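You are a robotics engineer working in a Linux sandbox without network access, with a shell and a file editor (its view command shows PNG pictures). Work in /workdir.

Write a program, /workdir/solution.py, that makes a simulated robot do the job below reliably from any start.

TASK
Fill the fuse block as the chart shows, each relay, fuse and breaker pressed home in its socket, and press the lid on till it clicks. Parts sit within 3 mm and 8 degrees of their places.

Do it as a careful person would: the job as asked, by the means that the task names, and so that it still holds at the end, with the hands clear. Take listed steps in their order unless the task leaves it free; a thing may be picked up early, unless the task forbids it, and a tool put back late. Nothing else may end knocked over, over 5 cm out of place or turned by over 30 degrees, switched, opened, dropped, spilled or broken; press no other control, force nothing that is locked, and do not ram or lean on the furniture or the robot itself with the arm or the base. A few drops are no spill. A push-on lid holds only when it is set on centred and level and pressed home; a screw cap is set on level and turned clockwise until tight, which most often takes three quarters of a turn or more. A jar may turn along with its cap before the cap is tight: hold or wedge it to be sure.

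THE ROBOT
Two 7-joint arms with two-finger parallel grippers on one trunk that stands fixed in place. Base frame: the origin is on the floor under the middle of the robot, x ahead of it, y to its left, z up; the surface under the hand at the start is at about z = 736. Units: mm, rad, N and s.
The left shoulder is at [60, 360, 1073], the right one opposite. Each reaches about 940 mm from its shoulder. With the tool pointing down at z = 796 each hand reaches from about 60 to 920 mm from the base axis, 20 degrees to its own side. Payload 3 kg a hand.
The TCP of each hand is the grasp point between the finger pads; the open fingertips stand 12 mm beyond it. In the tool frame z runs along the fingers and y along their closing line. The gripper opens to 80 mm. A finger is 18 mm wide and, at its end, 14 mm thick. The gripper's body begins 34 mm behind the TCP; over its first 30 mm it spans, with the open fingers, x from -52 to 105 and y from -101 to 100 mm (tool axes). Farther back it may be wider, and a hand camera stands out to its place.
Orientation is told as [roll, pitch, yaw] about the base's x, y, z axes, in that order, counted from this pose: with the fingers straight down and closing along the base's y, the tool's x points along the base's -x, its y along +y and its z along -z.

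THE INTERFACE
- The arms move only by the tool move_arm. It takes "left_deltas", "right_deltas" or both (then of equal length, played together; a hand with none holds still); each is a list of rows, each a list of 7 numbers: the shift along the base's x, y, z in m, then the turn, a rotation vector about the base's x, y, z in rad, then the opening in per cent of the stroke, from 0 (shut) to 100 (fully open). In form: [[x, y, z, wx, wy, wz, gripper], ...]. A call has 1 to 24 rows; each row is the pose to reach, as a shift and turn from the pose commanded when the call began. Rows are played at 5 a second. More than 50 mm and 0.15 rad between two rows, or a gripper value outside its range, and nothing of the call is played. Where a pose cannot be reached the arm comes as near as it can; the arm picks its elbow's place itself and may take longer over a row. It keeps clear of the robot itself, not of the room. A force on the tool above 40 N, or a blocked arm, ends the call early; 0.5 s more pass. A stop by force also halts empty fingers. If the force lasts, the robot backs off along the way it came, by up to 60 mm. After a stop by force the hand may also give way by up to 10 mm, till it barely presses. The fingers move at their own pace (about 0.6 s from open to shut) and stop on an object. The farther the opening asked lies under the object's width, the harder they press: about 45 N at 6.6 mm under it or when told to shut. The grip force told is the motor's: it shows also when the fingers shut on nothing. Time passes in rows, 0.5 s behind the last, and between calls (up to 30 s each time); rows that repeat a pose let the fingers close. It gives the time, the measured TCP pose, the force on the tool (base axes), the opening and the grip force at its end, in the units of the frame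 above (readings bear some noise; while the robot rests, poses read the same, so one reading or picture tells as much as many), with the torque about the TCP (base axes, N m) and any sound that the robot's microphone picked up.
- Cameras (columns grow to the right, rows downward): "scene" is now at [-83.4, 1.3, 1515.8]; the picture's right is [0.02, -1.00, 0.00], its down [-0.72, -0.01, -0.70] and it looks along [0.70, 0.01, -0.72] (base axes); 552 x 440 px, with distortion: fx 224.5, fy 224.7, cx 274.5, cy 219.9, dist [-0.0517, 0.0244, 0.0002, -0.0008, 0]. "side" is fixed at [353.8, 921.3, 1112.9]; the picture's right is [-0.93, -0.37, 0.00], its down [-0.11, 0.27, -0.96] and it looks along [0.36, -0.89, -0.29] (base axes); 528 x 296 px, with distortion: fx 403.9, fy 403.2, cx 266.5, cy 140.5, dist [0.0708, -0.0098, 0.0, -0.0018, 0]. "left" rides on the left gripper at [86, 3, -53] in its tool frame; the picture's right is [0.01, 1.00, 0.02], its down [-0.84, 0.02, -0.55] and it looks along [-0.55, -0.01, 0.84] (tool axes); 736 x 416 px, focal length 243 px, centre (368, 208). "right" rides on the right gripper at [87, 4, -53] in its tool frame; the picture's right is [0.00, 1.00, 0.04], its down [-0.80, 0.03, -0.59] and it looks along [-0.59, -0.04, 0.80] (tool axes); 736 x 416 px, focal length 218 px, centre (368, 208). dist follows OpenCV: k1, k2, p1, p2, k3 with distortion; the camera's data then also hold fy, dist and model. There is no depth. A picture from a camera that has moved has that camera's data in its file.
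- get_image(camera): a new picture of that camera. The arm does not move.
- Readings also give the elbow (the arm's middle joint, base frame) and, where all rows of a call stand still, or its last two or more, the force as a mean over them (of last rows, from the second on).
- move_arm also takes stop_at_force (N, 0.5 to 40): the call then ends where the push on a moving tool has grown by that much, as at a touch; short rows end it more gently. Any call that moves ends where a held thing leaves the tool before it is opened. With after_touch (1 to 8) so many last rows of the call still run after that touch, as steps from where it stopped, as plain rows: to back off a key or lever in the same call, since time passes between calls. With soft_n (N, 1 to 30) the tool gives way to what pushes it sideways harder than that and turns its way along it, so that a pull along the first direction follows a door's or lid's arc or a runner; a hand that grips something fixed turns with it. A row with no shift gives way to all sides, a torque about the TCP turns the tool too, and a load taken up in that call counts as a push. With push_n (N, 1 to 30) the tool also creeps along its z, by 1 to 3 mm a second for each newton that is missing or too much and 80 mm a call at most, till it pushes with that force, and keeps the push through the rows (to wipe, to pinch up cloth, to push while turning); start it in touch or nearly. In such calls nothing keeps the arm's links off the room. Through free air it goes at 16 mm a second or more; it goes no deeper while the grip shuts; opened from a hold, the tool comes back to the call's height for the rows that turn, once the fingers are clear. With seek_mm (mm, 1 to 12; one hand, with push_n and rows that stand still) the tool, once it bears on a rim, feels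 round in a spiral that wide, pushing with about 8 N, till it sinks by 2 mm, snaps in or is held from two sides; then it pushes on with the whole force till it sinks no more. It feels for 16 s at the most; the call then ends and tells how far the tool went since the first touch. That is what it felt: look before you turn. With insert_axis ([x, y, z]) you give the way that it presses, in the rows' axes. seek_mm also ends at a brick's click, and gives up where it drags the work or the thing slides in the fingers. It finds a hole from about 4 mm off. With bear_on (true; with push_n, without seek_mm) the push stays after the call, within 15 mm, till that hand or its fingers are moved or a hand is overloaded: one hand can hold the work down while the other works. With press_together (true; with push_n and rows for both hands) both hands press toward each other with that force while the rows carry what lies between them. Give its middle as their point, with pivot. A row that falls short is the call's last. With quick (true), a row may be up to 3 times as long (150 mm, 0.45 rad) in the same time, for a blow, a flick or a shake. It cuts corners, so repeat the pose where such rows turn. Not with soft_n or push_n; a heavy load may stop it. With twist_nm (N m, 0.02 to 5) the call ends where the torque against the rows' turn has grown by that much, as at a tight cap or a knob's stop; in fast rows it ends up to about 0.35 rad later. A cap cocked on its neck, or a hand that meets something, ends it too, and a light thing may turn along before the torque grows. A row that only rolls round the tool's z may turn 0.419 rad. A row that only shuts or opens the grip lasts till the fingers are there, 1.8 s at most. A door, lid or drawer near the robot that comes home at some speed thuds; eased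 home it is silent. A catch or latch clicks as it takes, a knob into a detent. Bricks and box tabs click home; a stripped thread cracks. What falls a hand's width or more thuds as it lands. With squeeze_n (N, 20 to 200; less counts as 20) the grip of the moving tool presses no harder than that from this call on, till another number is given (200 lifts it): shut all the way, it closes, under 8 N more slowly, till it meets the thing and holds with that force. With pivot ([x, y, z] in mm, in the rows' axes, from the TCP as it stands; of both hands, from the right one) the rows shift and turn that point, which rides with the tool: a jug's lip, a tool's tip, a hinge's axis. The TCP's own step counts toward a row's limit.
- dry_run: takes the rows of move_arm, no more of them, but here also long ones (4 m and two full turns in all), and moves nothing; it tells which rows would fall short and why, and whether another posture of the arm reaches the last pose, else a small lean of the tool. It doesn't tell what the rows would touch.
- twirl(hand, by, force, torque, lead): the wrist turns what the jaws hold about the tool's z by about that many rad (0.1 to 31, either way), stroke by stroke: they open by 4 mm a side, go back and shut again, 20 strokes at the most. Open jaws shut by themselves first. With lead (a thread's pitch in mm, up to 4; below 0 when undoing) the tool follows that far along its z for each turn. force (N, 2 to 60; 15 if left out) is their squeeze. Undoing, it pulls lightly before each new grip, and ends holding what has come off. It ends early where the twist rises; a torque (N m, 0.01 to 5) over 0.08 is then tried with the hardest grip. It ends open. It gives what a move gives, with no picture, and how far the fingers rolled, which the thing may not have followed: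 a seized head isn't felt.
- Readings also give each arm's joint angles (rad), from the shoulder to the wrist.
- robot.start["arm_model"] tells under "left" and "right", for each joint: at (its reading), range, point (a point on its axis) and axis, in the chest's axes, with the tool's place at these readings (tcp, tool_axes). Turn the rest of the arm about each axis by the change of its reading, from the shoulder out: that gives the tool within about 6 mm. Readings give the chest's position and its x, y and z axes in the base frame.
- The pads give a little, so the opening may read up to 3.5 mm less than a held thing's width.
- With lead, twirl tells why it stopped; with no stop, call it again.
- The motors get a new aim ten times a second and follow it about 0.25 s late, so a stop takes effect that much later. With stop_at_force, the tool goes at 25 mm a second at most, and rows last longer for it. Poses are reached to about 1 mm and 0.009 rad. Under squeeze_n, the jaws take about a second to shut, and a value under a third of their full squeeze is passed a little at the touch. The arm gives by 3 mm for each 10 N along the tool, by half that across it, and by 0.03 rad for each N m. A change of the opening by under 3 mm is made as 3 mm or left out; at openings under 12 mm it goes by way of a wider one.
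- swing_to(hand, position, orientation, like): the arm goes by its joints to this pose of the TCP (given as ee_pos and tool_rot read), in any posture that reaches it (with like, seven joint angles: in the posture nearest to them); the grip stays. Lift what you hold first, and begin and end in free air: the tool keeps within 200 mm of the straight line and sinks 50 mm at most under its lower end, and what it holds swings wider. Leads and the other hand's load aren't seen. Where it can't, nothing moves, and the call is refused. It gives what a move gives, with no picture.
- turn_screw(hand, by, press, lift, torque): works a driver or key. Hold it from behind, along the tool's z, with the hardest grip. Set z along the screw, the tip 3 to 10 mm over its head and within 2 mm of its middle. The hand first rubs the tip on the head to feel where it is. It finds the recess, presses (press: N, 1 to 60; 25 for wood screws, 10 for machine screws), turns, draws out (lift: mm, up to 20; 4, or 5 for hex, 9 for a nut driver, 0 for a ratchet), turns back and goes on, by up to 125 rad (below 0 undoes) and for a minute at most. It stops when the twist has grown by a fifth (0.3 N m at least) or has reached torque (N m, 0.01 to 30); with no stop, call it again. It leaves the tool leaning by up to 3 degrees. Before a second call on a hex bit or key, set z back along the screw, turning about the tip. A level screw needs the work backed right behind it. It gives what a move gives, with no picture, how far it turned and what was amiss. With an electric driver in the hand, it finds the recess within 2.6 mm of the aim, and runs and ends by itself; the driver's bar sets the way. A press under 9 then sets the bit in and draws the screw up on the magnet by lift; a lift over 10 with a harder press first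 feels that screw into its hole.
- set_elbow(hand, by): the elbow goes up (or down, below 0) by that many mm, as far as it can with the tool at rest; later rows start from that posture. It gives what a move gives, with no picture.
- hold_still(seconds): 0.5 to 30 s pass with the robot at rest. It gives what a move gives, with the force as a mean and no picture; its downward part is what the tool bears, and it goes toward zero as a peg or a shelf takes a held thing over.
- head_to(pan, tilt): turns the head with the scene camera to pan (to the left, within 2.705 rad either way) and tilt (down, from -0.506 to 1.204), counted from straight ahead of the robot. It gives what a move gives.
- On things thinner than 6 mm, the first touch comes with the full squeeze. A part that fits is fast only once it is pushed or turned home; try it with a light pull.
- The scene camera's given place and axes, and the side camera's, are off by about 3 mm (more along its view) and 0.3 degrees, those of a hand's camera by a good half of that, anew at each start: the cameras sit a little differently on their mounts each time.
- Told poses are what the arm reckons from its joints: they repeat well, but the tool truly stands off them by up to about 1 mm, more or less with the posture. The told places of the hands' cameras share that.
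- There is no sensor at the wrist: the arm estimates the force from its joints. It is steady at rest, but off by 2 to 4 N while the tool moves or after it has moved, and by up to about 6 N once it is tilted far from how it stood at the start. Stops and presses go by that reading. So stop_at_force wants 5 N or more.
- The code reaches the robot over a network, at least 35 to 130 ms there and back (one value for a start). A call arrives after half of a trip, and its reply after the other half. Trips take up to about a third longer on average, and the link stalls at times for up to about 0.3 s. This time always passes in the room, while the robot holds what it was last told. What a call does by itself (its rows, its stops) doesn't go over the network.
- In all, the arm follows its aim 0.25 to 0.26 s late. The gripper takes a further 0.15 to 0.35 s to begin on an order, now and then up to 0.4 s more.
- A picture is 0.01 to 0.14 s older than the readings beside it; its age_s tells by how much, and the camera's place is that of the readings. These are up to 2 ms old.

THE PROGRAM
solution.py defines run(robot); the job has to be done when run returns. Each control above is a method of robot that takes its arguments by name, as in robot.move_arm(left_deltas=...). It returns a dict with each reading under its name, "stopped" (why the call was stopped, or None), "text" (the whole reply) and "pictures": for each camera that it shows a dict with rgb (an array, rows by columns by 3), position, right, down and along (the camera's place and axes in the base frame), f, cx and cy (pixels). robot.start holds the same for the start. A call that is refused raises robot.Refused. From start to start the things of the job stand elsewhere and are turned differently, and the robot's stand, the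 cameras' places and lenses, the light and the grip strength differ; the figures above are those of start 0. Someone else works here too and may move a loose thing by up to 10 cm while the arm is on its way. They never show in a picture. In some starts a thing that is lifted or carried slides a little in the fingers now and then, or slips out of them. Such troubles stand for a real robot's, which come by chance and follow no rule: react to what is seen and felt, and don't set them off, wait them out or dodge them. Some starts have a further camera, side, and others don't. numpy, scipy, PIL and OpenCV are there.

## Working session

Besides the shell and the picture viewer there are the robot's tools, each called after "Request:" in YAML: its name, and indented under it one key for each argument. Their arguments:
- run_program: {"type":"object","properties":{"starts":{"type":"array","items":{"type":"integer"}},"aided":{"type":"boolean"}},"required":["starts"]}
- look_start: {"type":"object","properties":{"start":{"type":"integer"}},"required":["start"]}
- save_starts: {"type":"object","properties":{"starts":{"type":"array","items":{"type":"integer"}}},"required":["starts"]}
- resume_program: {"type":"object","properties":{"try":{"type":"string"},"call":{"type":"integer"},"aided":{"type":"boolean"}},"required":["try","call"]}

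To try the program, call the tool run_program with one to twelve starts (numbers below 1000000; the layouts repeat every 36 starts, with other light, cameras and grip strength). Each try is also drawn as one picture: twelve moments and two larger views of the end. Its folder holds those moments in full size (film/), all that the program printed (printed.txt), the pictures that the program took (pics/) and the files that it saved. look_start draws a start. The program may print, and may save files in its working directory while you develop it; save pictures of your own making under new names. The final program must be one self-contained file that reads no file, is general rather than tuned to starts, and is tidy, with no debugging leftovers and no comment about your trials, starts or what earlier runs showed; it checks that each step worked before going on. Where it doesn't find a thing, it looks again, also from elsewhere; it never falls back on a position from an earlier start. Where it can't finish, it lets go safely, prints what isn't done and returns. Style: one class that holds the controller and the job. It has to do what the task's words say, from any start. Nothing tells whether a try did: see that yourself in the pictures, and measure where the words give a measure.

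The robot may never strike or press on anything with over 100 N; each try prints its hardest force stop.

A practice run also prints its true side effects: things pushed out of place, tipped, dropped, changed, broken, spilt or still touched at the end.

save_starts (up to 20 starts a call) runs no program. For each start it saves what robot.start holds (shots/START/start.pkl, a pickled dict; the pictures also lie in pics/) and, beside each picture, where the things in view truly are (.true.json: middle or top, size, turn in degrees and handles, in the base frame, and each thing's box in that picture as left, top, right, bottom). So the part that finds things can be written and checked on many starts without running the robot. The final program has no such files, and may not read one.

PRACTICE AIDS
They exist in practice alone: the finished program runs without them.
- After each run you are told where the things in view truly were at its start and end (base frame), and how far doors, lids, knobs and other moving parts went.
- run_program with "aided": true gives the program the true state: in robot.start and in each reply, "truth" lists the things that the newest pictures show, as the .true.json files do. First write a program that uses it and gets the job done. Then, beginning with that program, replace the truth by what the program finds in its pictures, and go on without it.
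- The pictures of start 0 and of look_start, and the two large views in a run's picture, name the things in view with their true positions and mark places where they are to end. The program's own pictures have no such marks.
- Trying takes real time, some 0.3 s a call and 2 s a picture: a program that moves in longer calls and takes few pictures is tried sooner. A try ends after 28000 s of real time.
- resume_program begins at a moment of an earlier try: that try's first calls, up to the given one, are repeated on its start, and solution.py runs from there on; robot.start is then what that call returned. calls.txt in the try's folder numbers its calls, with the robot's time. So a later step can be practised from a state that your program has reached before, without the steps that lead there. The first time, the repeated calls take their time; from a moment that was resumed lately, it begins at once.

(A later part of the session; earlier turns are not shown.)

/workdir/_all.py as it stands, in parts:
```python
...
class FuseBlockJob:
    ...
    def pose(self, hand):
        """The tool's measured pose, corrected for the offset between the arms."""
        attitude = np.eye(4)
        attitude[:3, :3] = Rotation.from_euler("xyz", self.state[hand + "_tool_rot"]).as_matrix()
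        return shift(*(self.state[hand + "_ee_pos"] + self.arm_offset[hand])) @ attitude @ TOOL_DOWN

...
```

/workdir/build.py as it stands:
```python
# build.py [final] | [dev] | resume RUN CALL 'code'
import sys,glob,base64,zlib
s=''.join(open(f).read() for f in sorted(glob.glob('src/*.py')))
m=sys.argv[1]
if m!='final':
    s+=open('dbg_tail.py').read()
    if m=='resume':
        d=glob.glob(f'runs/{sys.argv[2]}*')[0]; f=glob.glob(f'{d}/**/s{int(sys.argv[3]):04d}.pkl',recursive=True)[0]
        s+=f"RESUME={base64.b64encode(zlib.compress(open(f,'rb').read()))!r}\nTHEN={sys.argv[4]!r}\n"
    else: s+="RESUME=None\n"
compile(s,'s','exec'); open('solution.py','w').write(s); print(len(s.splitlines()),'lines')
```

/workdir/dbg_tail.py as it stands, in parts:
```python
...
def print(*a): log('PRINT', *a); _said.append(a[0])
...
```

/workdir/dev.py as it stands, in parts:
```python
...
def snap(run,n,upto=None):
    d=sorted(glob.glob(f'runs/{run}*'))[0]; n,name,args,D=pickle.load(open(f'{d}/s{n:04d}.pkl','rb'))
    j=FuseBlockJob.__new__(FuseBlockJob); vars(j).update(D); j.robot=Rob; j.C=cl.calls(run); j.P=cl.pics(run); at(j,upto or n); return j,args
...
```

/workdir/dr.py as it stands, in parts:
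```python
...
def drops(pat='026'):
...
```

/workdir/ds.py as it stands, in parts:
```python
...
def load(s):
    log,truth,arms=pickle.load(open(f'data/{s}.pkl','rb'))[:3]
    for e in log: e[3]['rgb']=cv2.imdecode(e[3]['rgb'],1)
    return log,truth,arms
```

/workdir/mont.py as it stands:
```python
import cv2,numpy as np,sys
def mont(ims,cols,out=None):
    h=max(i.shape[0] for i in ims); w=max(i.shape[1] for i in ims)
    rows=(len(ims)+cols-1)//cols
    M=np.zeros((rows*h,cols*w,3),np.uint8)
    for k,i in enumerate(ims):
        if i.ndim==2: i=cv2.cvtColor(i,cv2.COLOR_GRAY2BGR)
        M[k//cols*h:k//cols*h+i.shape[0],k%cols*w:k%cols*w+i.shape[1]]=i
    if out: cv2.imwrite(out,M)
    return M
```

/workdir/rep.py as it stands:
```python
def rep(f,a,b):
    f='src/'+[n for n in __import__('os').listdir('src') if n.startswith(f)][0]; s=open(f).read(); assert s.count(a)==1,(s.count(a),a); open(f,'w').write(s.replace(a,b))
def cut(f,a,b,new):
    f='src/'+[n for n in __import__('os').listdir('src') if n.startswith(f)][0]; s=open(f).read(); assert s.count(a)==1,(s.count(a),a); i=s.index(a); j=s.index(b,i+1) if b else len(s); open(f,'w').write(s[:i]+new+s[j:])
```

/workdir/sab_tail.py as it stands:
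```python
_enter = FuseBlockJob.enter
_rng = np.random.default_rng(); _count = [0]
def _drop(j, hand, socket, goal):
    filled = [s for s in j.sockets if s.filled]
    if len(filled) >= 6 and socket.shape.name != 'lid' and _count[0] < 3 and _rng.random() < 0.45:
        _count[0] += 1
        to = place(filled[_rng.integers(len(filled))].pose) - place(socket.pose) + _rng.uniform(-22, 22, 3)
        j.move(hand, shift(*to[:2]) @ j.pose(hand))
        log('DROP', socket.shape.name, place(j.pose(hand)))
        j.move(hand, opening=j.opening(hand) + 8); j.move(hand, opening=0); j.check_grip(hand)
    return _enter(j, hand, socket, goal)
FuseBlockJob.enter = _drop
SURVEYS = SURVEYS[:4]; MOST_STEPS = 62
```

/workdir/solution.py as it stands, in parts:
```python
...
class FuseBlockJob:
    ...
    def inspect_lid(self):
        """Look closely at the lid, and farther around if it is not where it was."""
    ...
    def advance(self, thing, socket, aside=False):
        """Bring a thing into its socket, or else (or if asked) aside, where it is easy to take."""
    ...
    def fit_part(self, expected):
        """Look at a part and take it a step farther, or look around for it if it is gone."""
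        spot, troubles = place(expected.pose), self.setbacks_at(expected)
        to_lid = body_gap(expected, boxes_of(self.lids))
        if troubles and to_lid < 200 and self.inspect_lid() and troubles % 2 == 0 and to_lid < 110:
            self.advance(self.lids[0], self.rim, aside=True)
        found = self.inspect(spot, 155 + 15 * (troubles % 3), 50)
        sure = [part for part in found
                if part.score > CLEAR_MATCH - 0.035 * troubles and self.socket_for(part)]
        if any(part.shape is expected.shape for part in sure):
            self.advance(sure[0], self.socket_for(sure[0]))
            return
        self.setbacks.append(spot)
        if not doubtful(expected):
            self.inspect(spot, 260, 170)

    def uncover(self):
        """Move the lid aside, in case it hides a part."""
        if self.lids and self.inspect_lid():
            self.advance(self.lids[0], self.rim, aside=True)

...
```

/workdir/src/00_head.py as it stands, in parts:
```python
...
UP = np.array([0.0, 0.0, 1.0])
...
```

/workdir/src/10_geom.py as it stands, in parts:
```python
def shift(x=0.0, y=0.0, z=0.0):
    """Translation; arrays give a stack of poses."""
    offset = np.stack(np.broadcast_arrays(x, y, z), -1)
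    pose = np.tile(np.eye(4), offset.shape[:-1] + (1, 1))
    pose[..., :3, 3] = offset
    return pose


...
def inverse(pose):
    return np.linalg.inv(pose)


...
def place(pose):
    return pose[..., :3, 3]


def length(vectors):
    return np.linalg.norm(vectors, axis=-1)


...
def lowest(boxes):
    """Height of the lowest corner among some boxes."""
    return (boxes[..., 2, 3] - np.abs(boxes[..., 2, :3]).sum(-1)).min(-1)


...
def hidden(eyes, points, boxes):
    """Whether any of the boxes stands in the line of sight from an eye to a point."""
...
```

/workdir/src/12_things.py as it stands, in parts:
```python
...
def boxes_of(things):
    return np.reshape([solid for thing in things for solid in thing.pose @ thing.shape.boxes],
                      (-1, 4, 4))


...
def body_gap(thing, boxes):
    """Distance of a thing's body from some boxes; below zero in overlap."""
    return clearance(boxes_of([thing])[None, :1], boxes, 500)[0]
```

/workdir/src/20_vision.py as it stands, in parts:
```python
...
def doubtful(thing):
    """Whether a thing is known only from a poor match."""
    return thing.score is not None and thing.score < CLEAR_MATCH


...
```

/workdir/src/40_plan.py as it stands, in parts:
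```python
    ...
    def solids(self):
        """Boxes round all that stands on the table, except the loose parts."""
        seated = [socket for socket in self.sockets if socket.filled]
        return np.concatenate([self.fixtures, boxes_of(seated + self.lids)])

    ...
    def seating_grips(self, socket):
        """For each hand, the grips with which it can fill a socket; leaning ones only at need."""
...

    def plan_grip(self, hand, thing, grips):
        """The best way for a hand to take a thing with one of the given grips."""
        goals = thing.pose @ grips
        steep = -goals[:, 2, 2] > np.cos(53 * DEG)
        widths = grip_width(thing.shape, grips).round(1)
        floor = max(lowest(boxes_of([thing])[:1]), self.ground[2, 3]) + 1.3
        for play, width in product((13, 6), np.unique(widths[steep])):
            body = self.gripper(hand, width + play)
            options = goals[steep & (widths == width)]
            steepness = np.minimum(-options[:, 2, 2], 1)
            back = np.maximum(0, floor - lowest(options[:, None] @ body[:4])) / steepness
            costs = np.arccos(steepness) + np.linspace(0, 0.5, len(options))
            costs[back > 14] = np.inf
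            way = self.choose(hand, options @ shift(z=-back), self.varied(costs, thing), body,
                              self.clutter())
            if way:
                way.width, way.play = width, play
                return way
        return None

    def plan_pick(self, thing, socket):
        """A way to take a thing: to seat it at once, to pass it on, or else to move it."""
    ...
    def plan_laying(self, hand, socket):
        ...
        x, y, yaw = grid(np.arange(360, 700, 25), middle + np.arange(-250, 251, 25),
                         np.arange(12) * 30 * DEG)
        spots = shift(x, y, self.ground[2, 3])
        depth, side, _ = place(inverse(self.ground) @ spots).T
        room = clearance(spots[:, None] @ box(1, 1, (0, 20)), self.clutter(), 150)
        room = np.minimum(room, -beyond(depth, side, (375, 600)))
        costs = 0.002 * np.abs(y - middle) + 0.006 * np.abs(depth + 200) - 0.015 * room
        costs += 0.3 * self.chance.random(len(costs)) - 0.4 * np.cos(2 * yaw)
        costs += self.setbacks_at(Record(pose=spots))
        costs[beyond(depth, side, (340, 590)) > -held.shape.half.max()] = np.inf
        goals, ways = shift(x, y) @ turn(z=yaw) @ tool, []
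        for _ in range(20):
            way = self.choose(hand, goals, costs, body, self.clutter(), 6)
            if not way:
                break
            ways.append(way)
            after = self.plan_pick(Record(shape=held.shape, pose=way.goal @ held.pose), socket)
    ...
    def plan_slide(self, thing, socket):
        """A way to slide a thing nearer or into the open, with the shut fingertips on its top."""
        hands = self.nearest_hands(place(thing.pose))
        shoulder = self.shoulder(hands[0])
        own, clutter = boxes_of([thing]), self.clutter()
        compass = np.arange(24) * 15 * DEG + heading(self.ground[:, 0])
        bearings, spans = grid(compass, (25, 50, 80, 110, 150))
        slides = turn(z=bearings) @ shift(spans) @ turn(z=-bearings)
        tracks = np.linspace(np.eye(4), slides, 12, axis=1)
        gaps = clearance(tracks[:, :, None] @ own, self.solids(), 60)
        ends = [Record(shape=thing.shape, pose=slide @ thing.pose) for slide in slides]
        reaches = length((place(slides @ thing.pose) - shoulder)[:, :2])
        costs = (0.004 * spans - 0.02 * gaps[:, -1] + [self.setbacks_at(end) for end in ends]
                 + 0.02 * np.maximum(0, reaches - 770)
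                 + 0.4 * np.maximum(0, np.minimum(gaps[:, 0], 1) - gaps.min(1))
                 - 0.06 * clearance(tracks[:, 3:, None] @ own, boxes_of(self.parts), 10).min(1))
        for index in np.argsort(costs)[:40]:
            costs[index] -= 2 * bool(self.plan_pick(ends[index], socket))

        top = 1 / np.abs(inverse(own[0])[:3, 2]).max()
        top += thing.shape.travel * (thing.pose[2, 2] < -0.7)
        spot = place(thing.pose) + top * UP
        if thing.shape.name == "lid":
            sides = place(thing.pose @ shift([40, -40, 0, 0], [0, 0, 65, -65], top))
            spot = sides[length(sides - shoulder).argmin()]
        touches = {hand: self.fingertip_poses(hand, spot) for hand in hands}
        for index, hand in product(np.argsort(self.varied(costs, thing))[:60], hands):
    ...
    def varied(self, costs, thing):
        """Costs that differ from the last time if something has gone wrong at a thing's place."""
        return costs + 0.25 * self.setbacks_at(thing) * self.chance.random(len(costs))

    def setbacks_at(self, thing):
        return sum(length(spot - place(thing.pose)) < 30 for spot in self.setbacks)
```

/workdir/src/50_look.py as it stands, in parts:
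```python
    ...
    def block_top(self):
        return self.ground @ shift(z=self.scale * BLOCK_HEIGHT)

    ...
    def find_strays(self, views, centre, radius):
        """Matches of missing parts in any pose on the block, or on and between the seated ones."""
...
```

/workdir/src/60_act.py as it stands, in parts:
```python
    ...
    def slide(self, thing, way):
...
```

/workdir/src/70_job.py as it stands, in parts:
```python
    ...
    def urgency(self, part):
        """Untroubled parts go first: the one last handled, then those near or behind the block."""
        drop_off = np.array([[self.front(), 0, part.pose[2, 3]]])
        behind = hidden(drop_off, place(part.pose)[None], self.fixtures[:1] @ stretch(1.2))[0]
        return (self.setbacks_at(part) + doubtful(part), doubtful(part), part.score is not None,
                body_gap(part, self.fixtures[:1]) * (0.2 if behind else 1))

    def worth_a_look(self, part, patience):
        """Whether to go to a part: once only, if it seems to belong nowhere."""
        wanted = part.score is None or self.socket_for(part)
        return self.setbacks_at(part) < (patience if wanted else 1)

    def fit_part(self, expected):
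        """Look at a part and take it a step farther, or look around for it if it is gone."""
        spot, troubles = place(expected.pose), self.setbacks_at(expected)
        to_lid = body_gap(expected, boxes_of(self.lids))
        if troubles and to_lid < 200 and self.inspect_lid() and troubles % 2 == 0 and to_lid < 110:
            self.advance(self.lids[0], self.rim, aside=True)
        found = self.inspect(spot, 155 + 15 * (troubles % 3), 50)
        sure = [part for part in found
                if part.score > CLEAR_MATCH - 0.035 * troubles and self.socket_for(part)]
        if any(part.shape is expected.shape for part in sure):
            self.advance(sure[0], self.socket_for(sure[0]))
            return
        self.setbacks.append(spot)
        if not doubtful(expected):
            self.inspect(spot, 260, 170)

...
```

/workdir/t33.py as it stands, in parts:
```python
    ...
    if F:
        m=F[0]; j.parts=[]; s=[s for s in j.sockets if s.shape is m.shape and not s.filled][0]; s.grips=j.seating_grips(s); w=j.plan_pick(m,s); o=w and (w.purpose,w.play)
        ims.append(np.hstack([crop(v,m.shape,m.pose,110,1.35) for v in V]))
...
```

```bash
cd /workdir && cat > e14.py <<'E'
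from rep import *
rep('40','self.setbacks_at(Record(pose=spots))','self.setbacks_at(spots)')
rep('40','[self.setbacks_at(end) for end in ends]','self.setbacks_at(ends)')
rep('40','''        ends = [Record(shape=thing.shape, pose=slide @ thing.pose) for slide in slides]
        reaches = length((place(slides @ thing.pose) - shoulder)[:, :2])
''','''        ends = slides @ thing.pose
        reaches = length((place(ends) - shoulder)[:, :2])
''')
rep('40','''            costs[index] -= 2 * bool(self.plan_pick(ends[index], socket))
''','''            after = Record(shape=thing.shape, pose=ends[index])
            costs[index] -= 2 * bool(self.plan_pick(after, socket))
''')
rep('40','self.setbacks_at(thing) *','self.setbacks_at(thing.pose) *')
rep('40','''    def setbacks_at(self, thing):
        return sum(length(spot - place(thing.pose)) < 30 for spot in self.setbacks)
''','''    def setbacks_at(self, poses):
        """How often a thing near each pose has been left short of its socket."""
        return sum(length(spot - place(poses)) < 30 for spot in self.setbacks)
''')
rep('70','return (self.setbacks_at(part) + doubtful(part), doubtful(part), part.score is not None,\n                body_gap','return (self.setbacks_at(part.pose) + doubtful(part), doubtful(part),\n                part.score is not None, body_gap')
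rep('70','self.setbacks_at(part) <','self.setbacks_at(part.pose) <')
rep('70','self.setbacks_at(expected)','self.setbacks_at(expected.pose)')
E
python e14.py; grep -n "setbacks_at" src/*.py | cut -c1-140; cat > t37.py <<'E'
from dev import *
import dr
# collect strays for planner tests
out=[]
for pat in (('026',),('027',))[int(sys.argv[1])]:
  try:
   for run,n,j,e,V,loose,line in dr.drops(pat):
    new=[t for t in loose if e.shape.name in t['name']]
    if not new: continue
    c=np.array(new[0]['centre'],float)
    S=j.sockets; 
    old=j.empty_sockets; j.empty_sockets=lambda:[s for s in old() if s.shape.name==e.shape.name]
    F=sorted(j.find_strays(V,c,30),key=lambda m:-m.score)
    F=[m for m in F if length(place(m.pose@shift(z=-m.shape.travel/2))-c)<14]
    print(run,n,e.shape.name,F and round(F[0].score,2),flush=True)
    if F: out.append((run,n,F[0].shape.name,F[0].pose)); pickle.dump(out,open(f'strays{sys.argv[1]}.pkl','wb'))
  except Exception as x: print('ERR',repr(x))
E
(timeout 550 python t37.py 0 > /tmp/a0 2>&1 & timeout 550 python t37.py 1 > /tmp/a1 2>&1; wait; cat /tmp/a0 /tmp/a1 | cut -c10- | tr '\n' ';')
```

```text
src/40_plan.py:137:        costs += self.setbacks_at(spots)
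src/40_plan.py:164:        costs = (0.004 * spans - 0.02 * gaps[:, -1] + self.setbacks_at(ends)
src/40_plan.py:207:        return costs + 0.25 * self.setbacks_at(thing.pose) * self.chance.random(len(costs))
src/40_plan.py:209:    def setbacks_at(self, poses):
src/70_job.py:72:        return (self.setbacks_at(part.pose) + doubtful(part), doubtful(part),
src/70_job.py:78:        return self.setbacks_at(part.pose) < (patience if wanted else 1)
src/70_job.py:82:        spot, troubles = place(expected.pose), self.setbacks_at(expected.pose)
11 514 fuse 0.53;12 395 fuse [];12 459 fuse 0.58;12 559 fuse [];15 498 small relay [];15 542 breaker [];17 761 fuse 0.69;18 489 fuse 0.79;18 966 large relay 0.55;20 731 small relay [];26 580 small relay 0.53;26 630 large relay 0.33;26 776 small relay [];25 699 small relay 0.63;25 771 small relay 0.51;27 314 fuse 0.83;27 387 large relay 0.34;27 476 large relay 0.48;28 582 small relay 0.5;28 679 large relay 0.6;3 475 fuse [];31 444 fuse [];32 490 fuse [];meError('generator raised StopIteration');
```

```bash
cd /workdir && sed -e 's/^ims=\[\]/ims=[];out=[]/' -e "s/^        ims.append(np.hstack.*/        out.append((run,int(S[-1][-8:-4]),m.shape.name,m.pose))/" -e 's/; w=j.plan_pick(m,s); o=w and (w.purpose,w.play)//' -e "s/^pickle.dump(ims.*/pickle.dump(out,open(f'strays{int(sys.argv[1])+2}.pkl','wb'))/" t33.py > t38.py; (timeout 550 python t38.py 0 > /tmp/a0 2>&1 & timeout 550 python t38.py 1 > /tmp/a1 2>&1; wait); cat > t39.py <<'E'
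from dev import *
A=sum([pickle.load(open(f'strays{k}.pkl','rb')) for k in range(4)],[])
for run,n,name,pose in A[int(sys.argv[1])::2]:
    j,_=snap(run,n); j.parts=[]; j.setbacks=[]
    s=[s for s in j.sockets if s.shape.name==name and not s.filled][0]; s.grips=j.seating_grips(s); m=Record(shape=s.shape,pose=pose)
    t=time.time(); w=j.plan_pick(m,s); L=inverse(j.block_top())@pose
    print(run[1:3],run[9:],n,name,place(L).round(),L[:3,2].round(1),'gap',round(body_gap(m,j.solids()),1),sum(s.filled for s in j.sockets),w and (w.purpose,float(w.width),w.play),round(time.time()-t,1))
E
(timeout 550 python t39.py 0 > /tmp/a0 2>&1 & timeout 550 python t39.py 1 > /tmp/a1 2>&1; wait; sort /tmp/a0 /tmp/a1)
```

```text
26 11 1029 fuse [34. -2.  4.] [ 1.  -0.2  0.1] gap -2.8 14 None 0.0
26 11 514 fuse [32. 35. 23.] [ 0.6 -0.   0.8] gap -0.5 7 None 0.2
26 12 459 fuse [-51. -27.  23.] [ 0.1 -0.   1. ] gap -0.4 6 ('move', 27.1, 13) 0.0
26 17 1435 breaker [40. 52. 29.] [ 0.6 -0.8 -0.1] gap 0.5 13 ('pass', 26.2, 13) 0.0
26 17 761 fuse [-24. -40.   4.] [-1. -0.  0.] gap -0.5 12 None 0.0
26 18 1312 large relay [-15. -16.  36.] [-0.4 -0.9  0. ] gap -0.6 14 ('pass', 28.4, 13) 0.0
26 18 489 fuse [  0. -39.   4.] [1.  0.  0.1] gap -0.8 6 None 0.0
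26 18 966 large relay [-15. -17.  35.] [-0.4 -0.9  0.1] gap -1.5 11 None 0.1
26 26 580 small relay [12. 50. 28.] [-1.  -0.1  0.1] gap 0.6 6 None 0.0
26 26 630 large relay [  6. -29.  12.] [0. 0. 1.] gap -0.9 6 ('seat', 27.9, 13) 0.0
27 25 1159 small relay [26. 49. 22.] [-0.6  0.1  0.8] gap 0.2 13 None 0.2
27 25 699 small relay [-44.  38.   7.] [-0.7  0.7 -0. ] gap -0.9 9 None 0.0
27 25 771 small relay [24. 49. 16.] [ 0.3 -0.1 -1. ] gap -0.9 9 None 0.2
27 27 1701 large relay [23. 34. 11.] [ 0.  1. -0.] gap -3.2 10 None 0.1
27 27 314 fuse [-18. -76.   4.] [-1.  -0.1  0.1] gap -1.1 6 None 0.0
27 27 387 large relay [23. 37. 12.] [-0.1  1.   0. ] gap -2.0 7 None 0.0
27 27 476 large relay [19. 37. 12.] [ 0.  1. -0.] gap -2.0 8 None 0.1
27 28 582 small relay [ 20. -93.   7.] [-0.1  1.   0. ] gap -1.6 8 ('pass', 23.0, 13) 0.0
27 28 679 large relay [-45.  87.  10.] [-0. -0.  1.] gap -2.4 9 ('seat', 28.2, 13) 0.0
27 3 1115 fuse [ 6.  7. 11.] [-0.   0.1  1. ] gap -1.8 14 None 0.5
27 35 1042 large relay [ 2.  1. 22.] [-0.   0.6  0.8] gap -1.7 13 None 0.3
```

```bash
cd /workdir && cat > t40.py <<'E'
from dev import *
A=sum([pickle.load(open(f'strays{k}.pkl','rb')) for k in range(4)],[])
for run,n,name,pose in A[int(sys.argv[1])::2]:
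    j,_=snap(run,n); j.parts=[]; j.setbacks=[]
    s=[s for s in j.sockets if s.shape.name==name and not s.filled][0]; s.grips=j.seating_grips(s); m=Record(shape=s.shape,pose=pose)
    if j.plan_pick(m,s): continue
    L=inverse(j.block_top())@pose; o=[]
    ch=j.choose
    for room in (-1,-2.5):
        j.choose=lambda h,g,c,b,ob,*a,**k: ch(h,g,c,b,ob,*a,**k) if a or k else ch(h,g,c,b,ob,room)
        w=j.plan_pick(m,s); o.append(w and (w.purpose,w.play))
    j.choose=ch
    t=time.time(); w=j.plan_slide(m,s); o.append(w and (place(inverse(j.ground)@w.slide@j.ground)[:2].round().tolist(),bool(j.plan_pick(Record(shape=m.shape,pose=w.slide@pose),s))))
    k=0
    while k<6 and not j.plan_pick(m,s):
        for q in sorted([q for q in j.sockets if q.filled],key=lambda q:body_gap(m,boxes_of([q])[:1])):
            q.filled=False; j.parts=[m]; q.grips=j.seating_grips(q); w=j.plan_pick(q,q); j.parts=[]
            if w: k+=1; break
            q.filled=True
        else: k=9
    print(run[1:3],run[9:],n,name,place(L).round(),L[:3,2].round(1),o,'unseat',k,flush=True)
E
(timeout 570 python t40.py 0 > /tmp/a0 2>&1 & timeout 570 python t40.py 1 > /tmp/a1 2>&1; wait; sort /tmp/a0 /tmp/a1)
```

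```text
26 11 1029 fuse [34. -2.  4.] [ 1.  -0.2  0.1] [None, None, ([145.0, 39.0], True)] unseat 6
26 11 514 fuse [32. 35. 23.] [ 0.6 -0.   0.8] [('move', 13), ('move', 13), ([-39.0, 145.0], True)] unseat 2
26 17 761 fuse [-24. -40.   4.] [-1. -0.  0.] [None, ('move', 13), ([-78.0, -78.0], True)] unseat 6
26 18 489 fuse [  0. -39.   4.] [1.  0.  0.1] [('pass', 13), ('pass', 13), ([-0.0, -110.0], True)] unseat 6
26 18 966 large relay [-15. -17.  35.] [-0.4 -0.9  0.1] [('pass', 13), ('pass', 13), ([-57.0, 57.0], True)] unseat 1
26 26 580 small relay [12. 50. 28.] [-1.  -0.1  0.1] [None, None, ([-150.0, -0.0], False)] unseat 6
27 25 1159 small relay [26. 49. 22.] [-0.6  0.1  0.8] [None, None, ([150.0, 0.0], True)] unseat 1
27 25 699 small relay [-44.  38.   7.] [-0.7  0.7 -0. ] [('move', 13), ('move', 13), ([-110.0, 0.0], True)] unseat 6
27 25 771 small relay [24. 49. 16.] [ 0.3 -0.1 -1. ] [None, None, ([150.0, 0.0], True)] unseat 1
27 27 1701 large relay [23. 34. 11.] [ 0.  1. -0.] [None, None, ([-150.0, -0.0], True)] unseat 6
27 27 314 fuse [-18. -76.   4.] [-1.  -0.1  0.1] [('pass', 13), ('pass', 13), ([-145.0, -39.0], True)] unseat 6
27 27 387 large relay [23. 37. 12.] [-0.1  1.   0. ] [('move', 13), ('move', 13), ([-150.0, -0.0], True)] unseat 6
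27 27 476 large relay [19. 37. 12.] [ 0.  1. -0.] [None, ('move', 13), ([-150.0, -0.0], True)] unseat 6
27 3 1115 fuse [ 6.  7. 11.] [-0.   0.1  1. ] [None, None, ([-150.0, 0.0], True)] unseat 1
27 35 1042 large relay [ 2.  1. 22.] [-0.   0.6  0.8] [('move', 13), ('move', 13), ([-150.0, -0.0], True)] unseat 1
```

```bash
cd /workdir && cat > e15.py <<'E'
from rep import *
rep('40','''        floor = max(lowest(boxes_of([thing])[:1]), self.ground[2, 3]) + 1.3
''','''        floor = self.floor_under(thing) + 1.3
''')
rep('40','''    def plan_grip(self''','''    def floor_under(self, thing):
        """Height of a thing's underside, or of the surface below it if that seems higher."""
        middle = place(thing.pose)[None]
        tops = [solid[2, 2:].sum() for solid in self.solids()
                if hidden(middle, middle - 30 * UP, solid[None])[0]]
        return max(lowest(boxes_of([thing])[:1]), self.ground[2, 3],
                   *[top for top in tops if top < middle[0, 2]])

    def plan_grip(self''')
E
python e15.py; (timeout 570 python t40.py 0 > /tmp/a0 2>&1 & timeout 570 python t40.py 1 > /tmp/a1 2>&1; wait; sort /tmp/a0 /tmp/a1)
```

```text
26 11 1029 fuse [34. -2.  4.] [ 1.  -0.2  0.1] [None, None, ([145.0, 39.0], True)] unseat 3
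26 11 514 fuse [32. 35. 23.] [ 0.6 -0.   0.8] [('move', 13), ('move', 13), ([-39.0, 145.0], True)] unseat 2
26 17 761 fuse [-24. -40.   4.] [-1. -0.  0.] [None, ('move', 13), ([-78.0, -78.0], True)] unseat 1
26 26 580 small relay [12. 50. 28.] [-1.  -0.1  0.1] [None, None, ([-150.0, -0.0], False)] unseat 6
27 25 1159 small relay [26. 49. 22.] [-0.6  0.1  0.8] [None, None, ([150.0, 0.0], True)] unseat 1
27 25 771 small relay [24. 49. 16.] [ 0.3 -0.1 -1. ] [None, None, ([150.0, 0.0], True)] unseat 1
27 27 1701 large relay [23. 34. 11.] [ 0.  1. -0.] [None, None, ([-150.0, -0.0], True)] unseat 1
27 27 387 large relay [23. 37. 12.] [-0.1  1.   0. ] [('move', 13), ('move', 13), ([-150.0, -0.0], True)] unseat 1
27 27 476 large relay [19. 37. 12.] [ 0.  1. -0.] [None, ('move', 13), ([-150.0, -0.0], True)] unseat 1
27 3 1115 fuse [ 6.  7. 11.] [-0.   0.1  1. ] [None, None, ([-150.0, 0.0], True)] unseat 1
27 35 1042 large relay [ 2.  1. 22.] [-0.   0.6  0.8] [('move', 13), ('move', 13), ([-150.0, -0.0], True)] unseat 1
```

```bash
cd /workdir && cat > e16.py <<'E'
from rep import *
rep('70','''        to_lid = body_gap(expected, boxes_of(self.lids))
        if troubles and to_lid < 200 and self.inspect_lid() and troubles % 2 == 0 and to_lid < 110:
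            self.advance(self.lids[0], self.rim, aside=True)
''','''        stuck = troubles > 0 and troubles % 2 == 0 and not doubtful(expected)
        to_lid = body_gap(expected, boxes_of(self.lids))
        if troubles and to_lid < 200 and self.inspect_lid() and stuck and to_lid < 110:
            self.advance(self.lids[0], self.rim, aside=True)
        elif stuck:
            self.unseat_beside(expected)
''')
rep('70','''    def uncover(self):
''','''    def unseat_beside(self, part):
        """Lay aside a seated part that hems in a loose one, if there is any."""
        for socket in self.chance.permutation(self.sockets):
            if socket.filled and body_gap(part, boxes_of([socket])) < 6:
                socket.filled = False
                if self.plan_pick(socket, socket):
                    self.advance(socket, socket, aside=True)
                    return
                socket.filled = True

    def uncover(self):
''')
E
python e16.py; sed -i 's/_count\[0\] < 3 and _rng.random() < 0.45/_count[0] < 2 and _rng.random() < 0.5/; s/len(filled) >= 6/len(filled) >= 8/' sab_tail.py; python build.py dev && timeout 500 python smoke.py 020_start6 250 | tail -1; grep "Traceback\|Error" /tmp/smoke/log.txt | cut -c1-100; cat sab_tail.py >> solution.py
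```

```text
1719 lines
3 setbacks; Not in place:
```

Request:
run_program:
  starts: [10,14,16,19,21,22,24]
  aided: true

```text
start 10: the program ran to its end; ended at 2294 s after 1168 calls; force stops 0; side effects: none; picture: runs/030_start10/film.png
truly, at the start (base frame, mm): large relay middle [728.0, 464.0, 750.0], turned -150.0 degrees; large relay middle [503.0, 378.0, 750.0], turned -156.0 degrees; large relay middle [858.0, 304.0, 750.0], turned -74.0 degrees; small relay middle [451.0, 468.0, 743.0], turned 77.0 degrees; small relay middle [440.0, 575.0, 743.0], turned 162.0 degrees; small relay middle [788.0, 144.0, 743.0], turned -73.0 degrees; small relay middle [763.0, 644.0, 743.0], turned 177.0 degrees; red fuse middle [598.0, 47.0, 739.0], turned -4.0 degrees; green fuse middle [873.0, 191.0, 739.0], turned 135.0 degrees; blue fuse middle [520.0, 180.0, 739.0], turned -145.0 degrees; circuit breaker middle [760.0, -108.0, 741.0], turned -69.0 degrees; yellow fuse middle [691.0, 150.0, 743.0], turned -93.0 degrees; orange fuse middle [756.0, 57.0, 739.0], turned -87.0 degrees; green fuse middle [574.0, 191.0, 739.0], turned -154.0 degrees; circuit breaker middle [601.0, 103.0, 741.0], turned 2.0 degrees; fuse block lid middle [891.0, -23.0, 764.0], turned 88.0 degrees
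truly, at the end (base frame, mm): large relay middle [715.0, 366.0, 787.0], turned -78.0 degrees; large relay middle [626.0, 349.0, 787.0], turned -79.0 degrees; large relay middle [670.0, 357.0, 787.0], turned -78.0 degrees; small relay middle [665.0, 306.0, 787.0], turned 102.0 degrees; small relay middle [634.0, 299.0, 787.0], turned 102.0 degrees; small relay middle [728.0, 319.0, 787.0], turned 101.0 degrees; small relay middle [696.0, 312.0, 787.0], turned 101.0 degrees; red fuse middle [738.0, 264.0, 784.0], turned -78.0 degrees; green fuse middle [686.0, 203.0, 784.0], turned 102.0 degrees; blue fuse middle [676.0, 251.0, 784.0], turned 102.0 degrees; circuit breaker middle [654.0, 197.0, 787.0], turned 102.0 degrees; yellow fuse middle [748.0, 216.0, 784.0], turned -78.0 degrees; orange fuse middle [717.0, 210.0, 783.0], turned -78.0 degrees; green fuse middle [707.0, 258.0, 783.0], turned 102.0 degrees; circuit breaker middle [644.0, 245.0, 787.0], turned 102.0 degrees; fuse block lid middle [686.0, 283.0, 798.0], turned 102.0 degrees
3 setbacks; The block is filled and its lid is on.

start 14: the program ran to its end; ended at 1579 s after 765 calls; force stops 0; side effects: none; picture: runs/030_start14/film.png
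truly, at the start (base frame, mm): large relay middle [816.0, 365.0, 748.0], turned 161.0 degrees; large relay middle [811.0, 299.0, 748.0], turned -176.0 degrees; large relay middle [637.0, 186.0, 749.0], turned 104.0 degrees; small relay middle [457.0, 168.0, 742.0], turned -80.0 degrees; small relay middle [522.0, 270.0, 742.0], turned 107.0 degrees; small relay middle [730.0, 476.0, 742.0], turned 17.0 degrees; small relay middle [512.0, 190.0, 742.0], turned 80.0 degrees; red fuse middle [803.0, -92.0, 738.0], turned -158.0 degrees; green fuse middle [409.0, -5.0, 738.0], turned 115.0 degrees; blue fuse middle [653.0, -382.0, 738.0], turned -130.0 degrees; circuit breaker middle [735.0, -70.0, 739.0], turned 52.0 degrees; yellow fuse middle [478.0, 68.0, 738.0], turned 38.0 degrees; orange fuse middle [543.0, -373.0, 738.0], turned 47.0 degrees; green fuse middle [767.0, 35.0, 738.0], turned 141.0 degrees; circuit breaker middle [514.0, -200.0, 739.0], turned -129.0 degrees; fuse block lid middle [832.0, -312.0, 762.0], turned -10.0 degrees
truly, at the end (base frame, mm): large relay middle [601.0, 124.0, 783.0], turned -90.0 degrees; large relay middle [645.0, 124.0, 783.0], turned 90.0 degrees; small relay middle [691.0, 76.0, 784.0], turned 90.0 degrees; small relay middle [629.0, 76.0, 783.0], turned 90.0 degrees; small relay middle [598.0, 76.0, 784.0], turned 90.0 degrees; small relay middle [660.0, 76.0, 784.0], turned 90.0 degrees; red fuse middle [691.0, 22.0, 781.0], turned 90.0 degrees; green fuse middle [629.0, -25.0, 781.0], turned 90.0 degrees; blue fuse middle [629.0, 23.0, 780.0], turned -90.0 degrees; circuit breaker middle [598.0, 23.0, 783.0], turned 90.0 degrees; yellow fuse middle [690.0, -25.0, 781.0], turned 90.0 degrees; orange fuse middle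 [660.0, -25.0, 780.0], turned 90.0 degrees; green fuse middle [660.0, 22.0, 781.0], turned 90.0 degrees; circuit breaker middle [598.0, -25.0, 783.0], turned 90.0 degrees; fuse block lid middle [644.0, 50.0, 795.0], turned 90.0 degrees
4 setbacks; The block is filled and its lid is on.

start 16: the program ran to its end; ended at 4140 s after 2181 calls; force stops 0; side effects: none; picture: runs/030_start16/film.png
truly, at the start (base frame, mm): large relay middle [426.0, 346.0, 759.0], turned 22.0 degrees; large relay middle [721.0, 349.0, 759.0], turned -163.0 degrees; large relay middle [807.0, 171.0, 759.0], turned 109.0 degrees; small relay middle [386.0, 401.0, 753.0], turned 1.0 degrees; small relay middle [552.0, 513.0, 753.0], turned -69.0 degrees; small relay middle [549.0, 63.0, 753.0], turned -127.0 degrees; small relay middle [578.0, -4.0, 753.0], turned -50.0 degrees; red fuse middle [488.0, 58.0, 749.0], turned -139.0 degrees; green fuse middle [668.0, 240.0, 750.0], turned -79.0 degrees; blue fuse middle [848.0, -33.0, 749.0], turned -3.0 degrees; circuit breaker middle [527.0, 167.0, 750.0], turned -140.0 degrees; yellow fuse middle [862.0, 43.0, 749.0], turned -28.0 degrees; orange fuse middle [781.0, -295.0, 749.0], turned 21.0 degrees; green fuse middle [590.0, -187.0, 749.0], turned -108.0 degrees; circuit breaker middle [826.0, 105.0, 750.0], turned 4.0 degrees; fuse block lid middle [916.0, -184.0, 774.0], turned 8.0 degrees
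truly, at the end (base frame, mm): large relay middle [655.0, 102.0, 804.0], turned 97.0 degrees; large relay middle [651.0, 177.0, 797.0], turned -79.0 degrees; large relay middle [697.0, 185.0, 797.0], turned -79.0 degrees; small relay middle [492.0, -199.0, 753.0], turned -90.0 degrees; small relay middle [516.0, -52.0, 753.0], turned -90.0 degrees; small relay middle [677.0, 130.0, 798.0], turned 101.0 degrees; small relay middle [710.0, 136.0, 797.0], turned 101.0 degrees; red fuse middle [720.0, 79.0, 795.0], turned 101.0 degrees; green fuse middle [673.0, 244.0, 749.0], turned -74.0 degrees; blue fuse middle [655.0, 67.0, 794.0], turned 101.0 degrees; circuit breaker middle [623.0, 62.0, 797.0], turned 101.0 degrees; yellow fuse middle [729.0, 30.0, 794.0], turned 101.0 degrees; orange fuse middle [697.0, 24.0, 795.0], turned 101.0 degrees; green fuse middle [687.0, 73.0, 795.0], turned 101.0 degrees; circuit breaker middle [684.0, 157.0, 805.0], turned -58.0 degrees; fuse block lid middle [916.0, -184.0, 774.0], turned 8.0 degrees
27 setbacks; Not in place:

start 19: the program ran to its end; ended at 2179 s after 1132 calls; force stops 0; side effects: none; picture: runs/030_start19/film.png
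truly, at the start (base frame, mm): large relay middle [342.0, 298.0, 754.0], turned 121.0 degrees; large relay middle [699.0, 338.0, 754.0], turned -157.0 degrees; large relay middle [514.0, 141.0, 754.0], turned 100.0 degrees; small relay middle [491.0, 41.0, 748.0], turned 55.0 degrees; small relay middle [581.0, 149.0, 748.0], turned -140.0 degrees; small relay middle [711.0, 188.0, 748.0], turned 129.0 degrees; small relay middle [470.0, 201.0, 748.0], turned -174.0 degrees; red fuse middle [765.0, 16.0, 745.0], turned 136.0 degrees; green fuse middle [763.0, 96.0, 745.0], turned 122.0 degrees; blue fuse middle [887.0, -253.0, 745.0], turned -174.0 degrees; circuit breaker middle [446.0, -250.0, 746.0], turned -178.0 degrees; yellow fuse middle [832.0, -146.0, 745.0], turned -70.0 degrees; orange fuse middle [461.0, -95.0, 745.0], turned -104.0 degrees; green fuse middle [433.0, 55.0, 745.0], turned 162.0 degrees; circuit breaker middle [510.0, -116.0, 746.0], turned -22.0 degrees; fuse block lid middle [683.0, -343.0, 767.0], turned -90.0 degrees
truly, at the end (base frame, mm): large relay middle [582.0, 94.0, 787.0], turned 89.0 degrees; large relay middle [623.0, 94.0, 787.0], turned 89.0 degrees; large relay middle [663.0, 93.0, 787.0], turned -91.0 degrees; small relay middle [579.0, 50.0, 787.0], turned -91.0 degrees; small relay middle [665.0, 48.0, 787.0], turned 89.0 degrees; small relay middle [636.0, 49.0, 787.0], turned 89.0 degrees; small relay middle [608.0, 49.0, 787.0], turned 89.0 degrees; red fuse middle [664.0, -1.0, 785.0], turned 89.0 degrees; green fuse middle [636.0, -1.0, 785.0], turned 89.0 degrees; blue fuse middle [607.0, -1.0, 784.0], turned 89.0 degrees; circuit breaker middle [578.0, -45.0, 787.0], turned -91.0 degrees; yellow fuse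 middle [664.0, -46.0, 784.0], turned 89.0 degrees; orange fuse middle [635.0, -46.0, 784.0], turned 89.0 degrees; green fuse middle [606.0, -45.0, 784.0], turned 89.0 degrees; circuit breaker middle [578.0, 0.0, 787.0], turned 89.0 degrees; fuse block lid middle [622.0, 25.0, 798.0], turned -91.0 degrees
17 setbacks; The block is filled and its lid is on.

start 21: the program ran to its end; ended at 1677 s after 869 calls; force stops 0; side effects: none; picture: runs/030_start21/film.png
truly, at the start (base frame, mm): large relay middle [712.0, 364.0, 749.0], turned -26.0 degrees; large relay middle [765.0, 297.0, 749.0], turned 154.0 degrees; large relay middle [800.0, 199.0, 749.0], turned -33.0 degrees; small relay middle [418.0, 262.0, 742.0], turned 27.0 degrees; small relay middle [698.0, 243.0, 742.0], turned 165.0 degrees; small relay middle [537.0, 233.0, 742.0], turned 43.0 degrees; small relay middle [828.0, 9.0, 742.0], turned -111.0 degrees; red fuse middle [527.0, 4.0, 738.0], turned 51.0 degrees; green fuse middle [484.0, 56.0, 738.0], turned 123.0 degrees; blue fuse middle [576.0, -152.0, 738.0], turned -114.0 degrees; circuit breaker middle [480.0, 168.0, 740.0], turned -72.0 degrees; yellow fuse middle [775.0, -3.0, 738.0], turned 87.0 degrees; orange fuse middle [652.0, -266.0, 758.0], turned 9.0 degrees; green fuse middle [446.0, 18.0, 738.0], turned -93.0 degrees; circuit breaker middle [439.0, -204.0, 740.0], turned 174.0 degrees; fuse block lid middle [917.0, -223.0, 764.0], turned -13.0 degrees
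truly, at the end (base frame, mm): large relay middle [614.0, 166.0, 786.0], turned 97.0 degrees; large relay middle [660.0, 171.0, 786.0], turned -84.0 degrees; large relay middle [706.0, 176.0, 787.0], turned -84.0 degrees; small relay middle [617.0, 115.0, 787.0], turned 96.0 degrees; small relay middle [714.0, 126.0, 787.0], turned 97.0 degrees; small relay middle [649.0, 119.0, 788.0], turned 96.0 degrees; small relay middle [682.0, 122.0, 787.0], turned 96.0 degrees; red fuse middle [721.0, 70.0, 784.0], turned 96.0 degrees; green fuse middle [688.0, 66.0, 783.0], turned -84.0 degrees; blue fuse middle [656.0, 62.0, 783.0], turned -84.0 degrees; circuit breaker middle [623.0, 59.0, 787.0], turned 96.0 degrees; yellow fuse middle [727.0, 19.0, 783.0], turned 96.0 degrees; orange fuse middle [694.0, 16.0, 784.0], turned 96.0 degrees; green fuse middle [662.0, 12.0, 783.0], turned 96.0 degrees; circuit breaker middle [629.0, 8.0, 787.0], turned 96.0 degrees; fuse block lid middle [669.0, 93.0, 799.0], turned 96.0 degrees
3 setbacks; The block is filled and its lid is on.

start 22: the program ran to its end; ended at 1885 s after 967 calls; force stops 0; side effects: none; picture: runs/030_start22/film.png
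truly, at the start (base frame, mm): large relay middle [674.0, 254.0, 753.0], turned 10.0 degrees; large relay middle [688.0, 386.0, 753.0], turned 73.0 degrees; large relay middle [582.0, -5.0, 753.0], turned -74.0 degrees; small relay middle [746.0, 265.0, 746.0], turned -71.0 degrees; small relay middle [461.0, 397.0, 746.0], turned -77.0 degrees; small relay middle [454.0, 250.0, 746.0], turned -153.0 degrees; small relay middle [542.0, 99.0, 746.0], turned -129.0 degrees; red fuse middle [493.0, 5.0, 742.0], turned -58.0 degrees; green fuse middle [513.0, 178.0, 742.0], turned 8.0 degrees; blue fuse middle [771.0, 103.0, 742.0], turned 111.0 degrees; circuit breaker middle [753.0, -303.0, 743.0], turned -75.0 degrees; yellow fuse middle [575.0, -291.0, 742.0], turned 148.0 degrees; orange fuse middle [840.0, 64.0, 742.0], turned 19.0 degrees; green fuse middle [509.0, -94.0, 742.0], turned 163.0 degrees; circuit breaker middle [805.0, 137.0, 743.0], turned 157.0 degrees; fuse block lid middle [936.0, -159.0, 768.0], turned -147.0 degrees
truly, at the end (base frame, mm): large relay middle [704.0, 198.0, 790.0], turned -82.0 degrees; large relay middle [657.0, 191.0, 792.0], turned -82.0 degrees; large relay middle [611.0, 184.0, 791.0], turned 98.0 degrees; small relay middle [715.0, 147.0, 791.0], turned 98.0 degrees; small relay middle [615.0, 133.0, 792.0], turned 98.0 degrees; small relay middle [648.0, 137.0, 791.0], turned 98.0 degrees; small relay middle [681.0, 142.0, 791.0], turned 98.0 degrees; red fuse middle [723.0, 89.0, 788.0], turned 98.0 degrees; green fuse middle [690.0, 85.0, 788.0], turned 98.0 degrees; blue fuse middle [657.0, 80.0, 788.0], turned 98.0 degrees; circuit breaker middle [631.0, 24.0, 791.0], turned 98.0 degrees; yellow fuse middle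 [730.0, 39.0, 788.0], turned 98.0 degrees; orange fuse middle [697.0, 33.0, 788.0], turned 98.0 degrees; green fuse middle [664.0, 29.0, 788.0], turned 98.0 degrees; circuit breaker middle [624.0, 75.0, 791.0], turned 98.0 degrees; fuse block lid middle [669.0, 112.0, 803.0], turned -82.0 degrees
2 setbacks; The block is filled and its lid is on.

start 24: the program ran to its end; ended at 2641 s after 1243 calls; force stops 0; side effects: none; picture: runs/030_start24/film.png
truly, at the start (base frame, mm): large relay middle [512.0, 90.0, 751.0], turned -170.0 degrees; large relay middle [706.0, 333.0, 751.0], turned 138.0 degrees; large relay middle [771.0, 77.0, 751.0], turned -171.0 degrees; small relay middle [724.0, 165.0, 744.0], turned 159.0 degrees; small relay middle [796.0, 233.0, 744.0], turned -104.0 degrees; small relay middle [788.0, 21.0, 744.0], turned 73.0 degrees; small relay middle [517.0, 162.0, 744.0], turned -30.0 degrees; red fuse middle [624.0, -182.0, 743.0], turned 153.0 degrees; green fuse middle [534.0, -48.0, 740.0], turned -16.0 degrees; blue fuse middle [476.0, -100.0, 740.0], turned -119.0 degrees; circuit breaker middle [447.0, -210.0, 742.0], turned -142.0 degrees; yellow fuse middle [486.0, -341.0, 740.0], turned -167.0 degrees; orange fuse middle [541.0, -376.0, 740.0], turned 158.0 degrees; green fuse middle [696.0, -219.0, 740.0], turned 60.0 degrees; circuit breaker middle [771.0, -46.0, 742.0], turned 49.0 degrees; fuse block lid middle [822.0, -365.0, 766.0], turned 108.0 degrees
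truly, at the end (base frame, mm): large relay middle [617.0, 31.0, 789.0], turned 89.0 degrees; large relay middle [663.0, 29.0, 789.0], turned -91.0 degrees; large relay middle [709.0, 28.0, 788.0], turned 89.0 degrees; small relay middle [678.0, -21.0, 789.0], turned 89.0 degrees; small relay middle [646.0, -21.0, 788.0], turned 89.0 degrees; small relay middle [711.0, -22.0, 789.0], turned 89.0 degrees; small relay middle [613.0, -20.0, 789.0], turned 89.0 degrees; red fuse middle [709.0, -79.0, 785.0], turned 89.0 degrees; green fuse middle [643.0, -127.0, 785.0], turned 89.0 degrees; blue fuse middle [644.0, -77.0, 785.0], turned 89.0 degrees; circuit breaker middle [612.0, -76.0, 788.0], turned 89.0 degrees; yellow fuse middle [708.0, -129.0, 785.0], turned 89.0 degrees; orange fuse middle [676.0, -129.0, 786.0], turned 89.0 degrees; green fuse middle [677.0, -78.0, 785.0], turned 89.0 degrees; circuit breaker middle [611.0, -127.0, 788.0], turned 89.0 degrees; fuse block lid middle [661.0, -48.0, 800.0], turned 89.0 degrees
6 setbacks; The block is filled and its lid is on.
```

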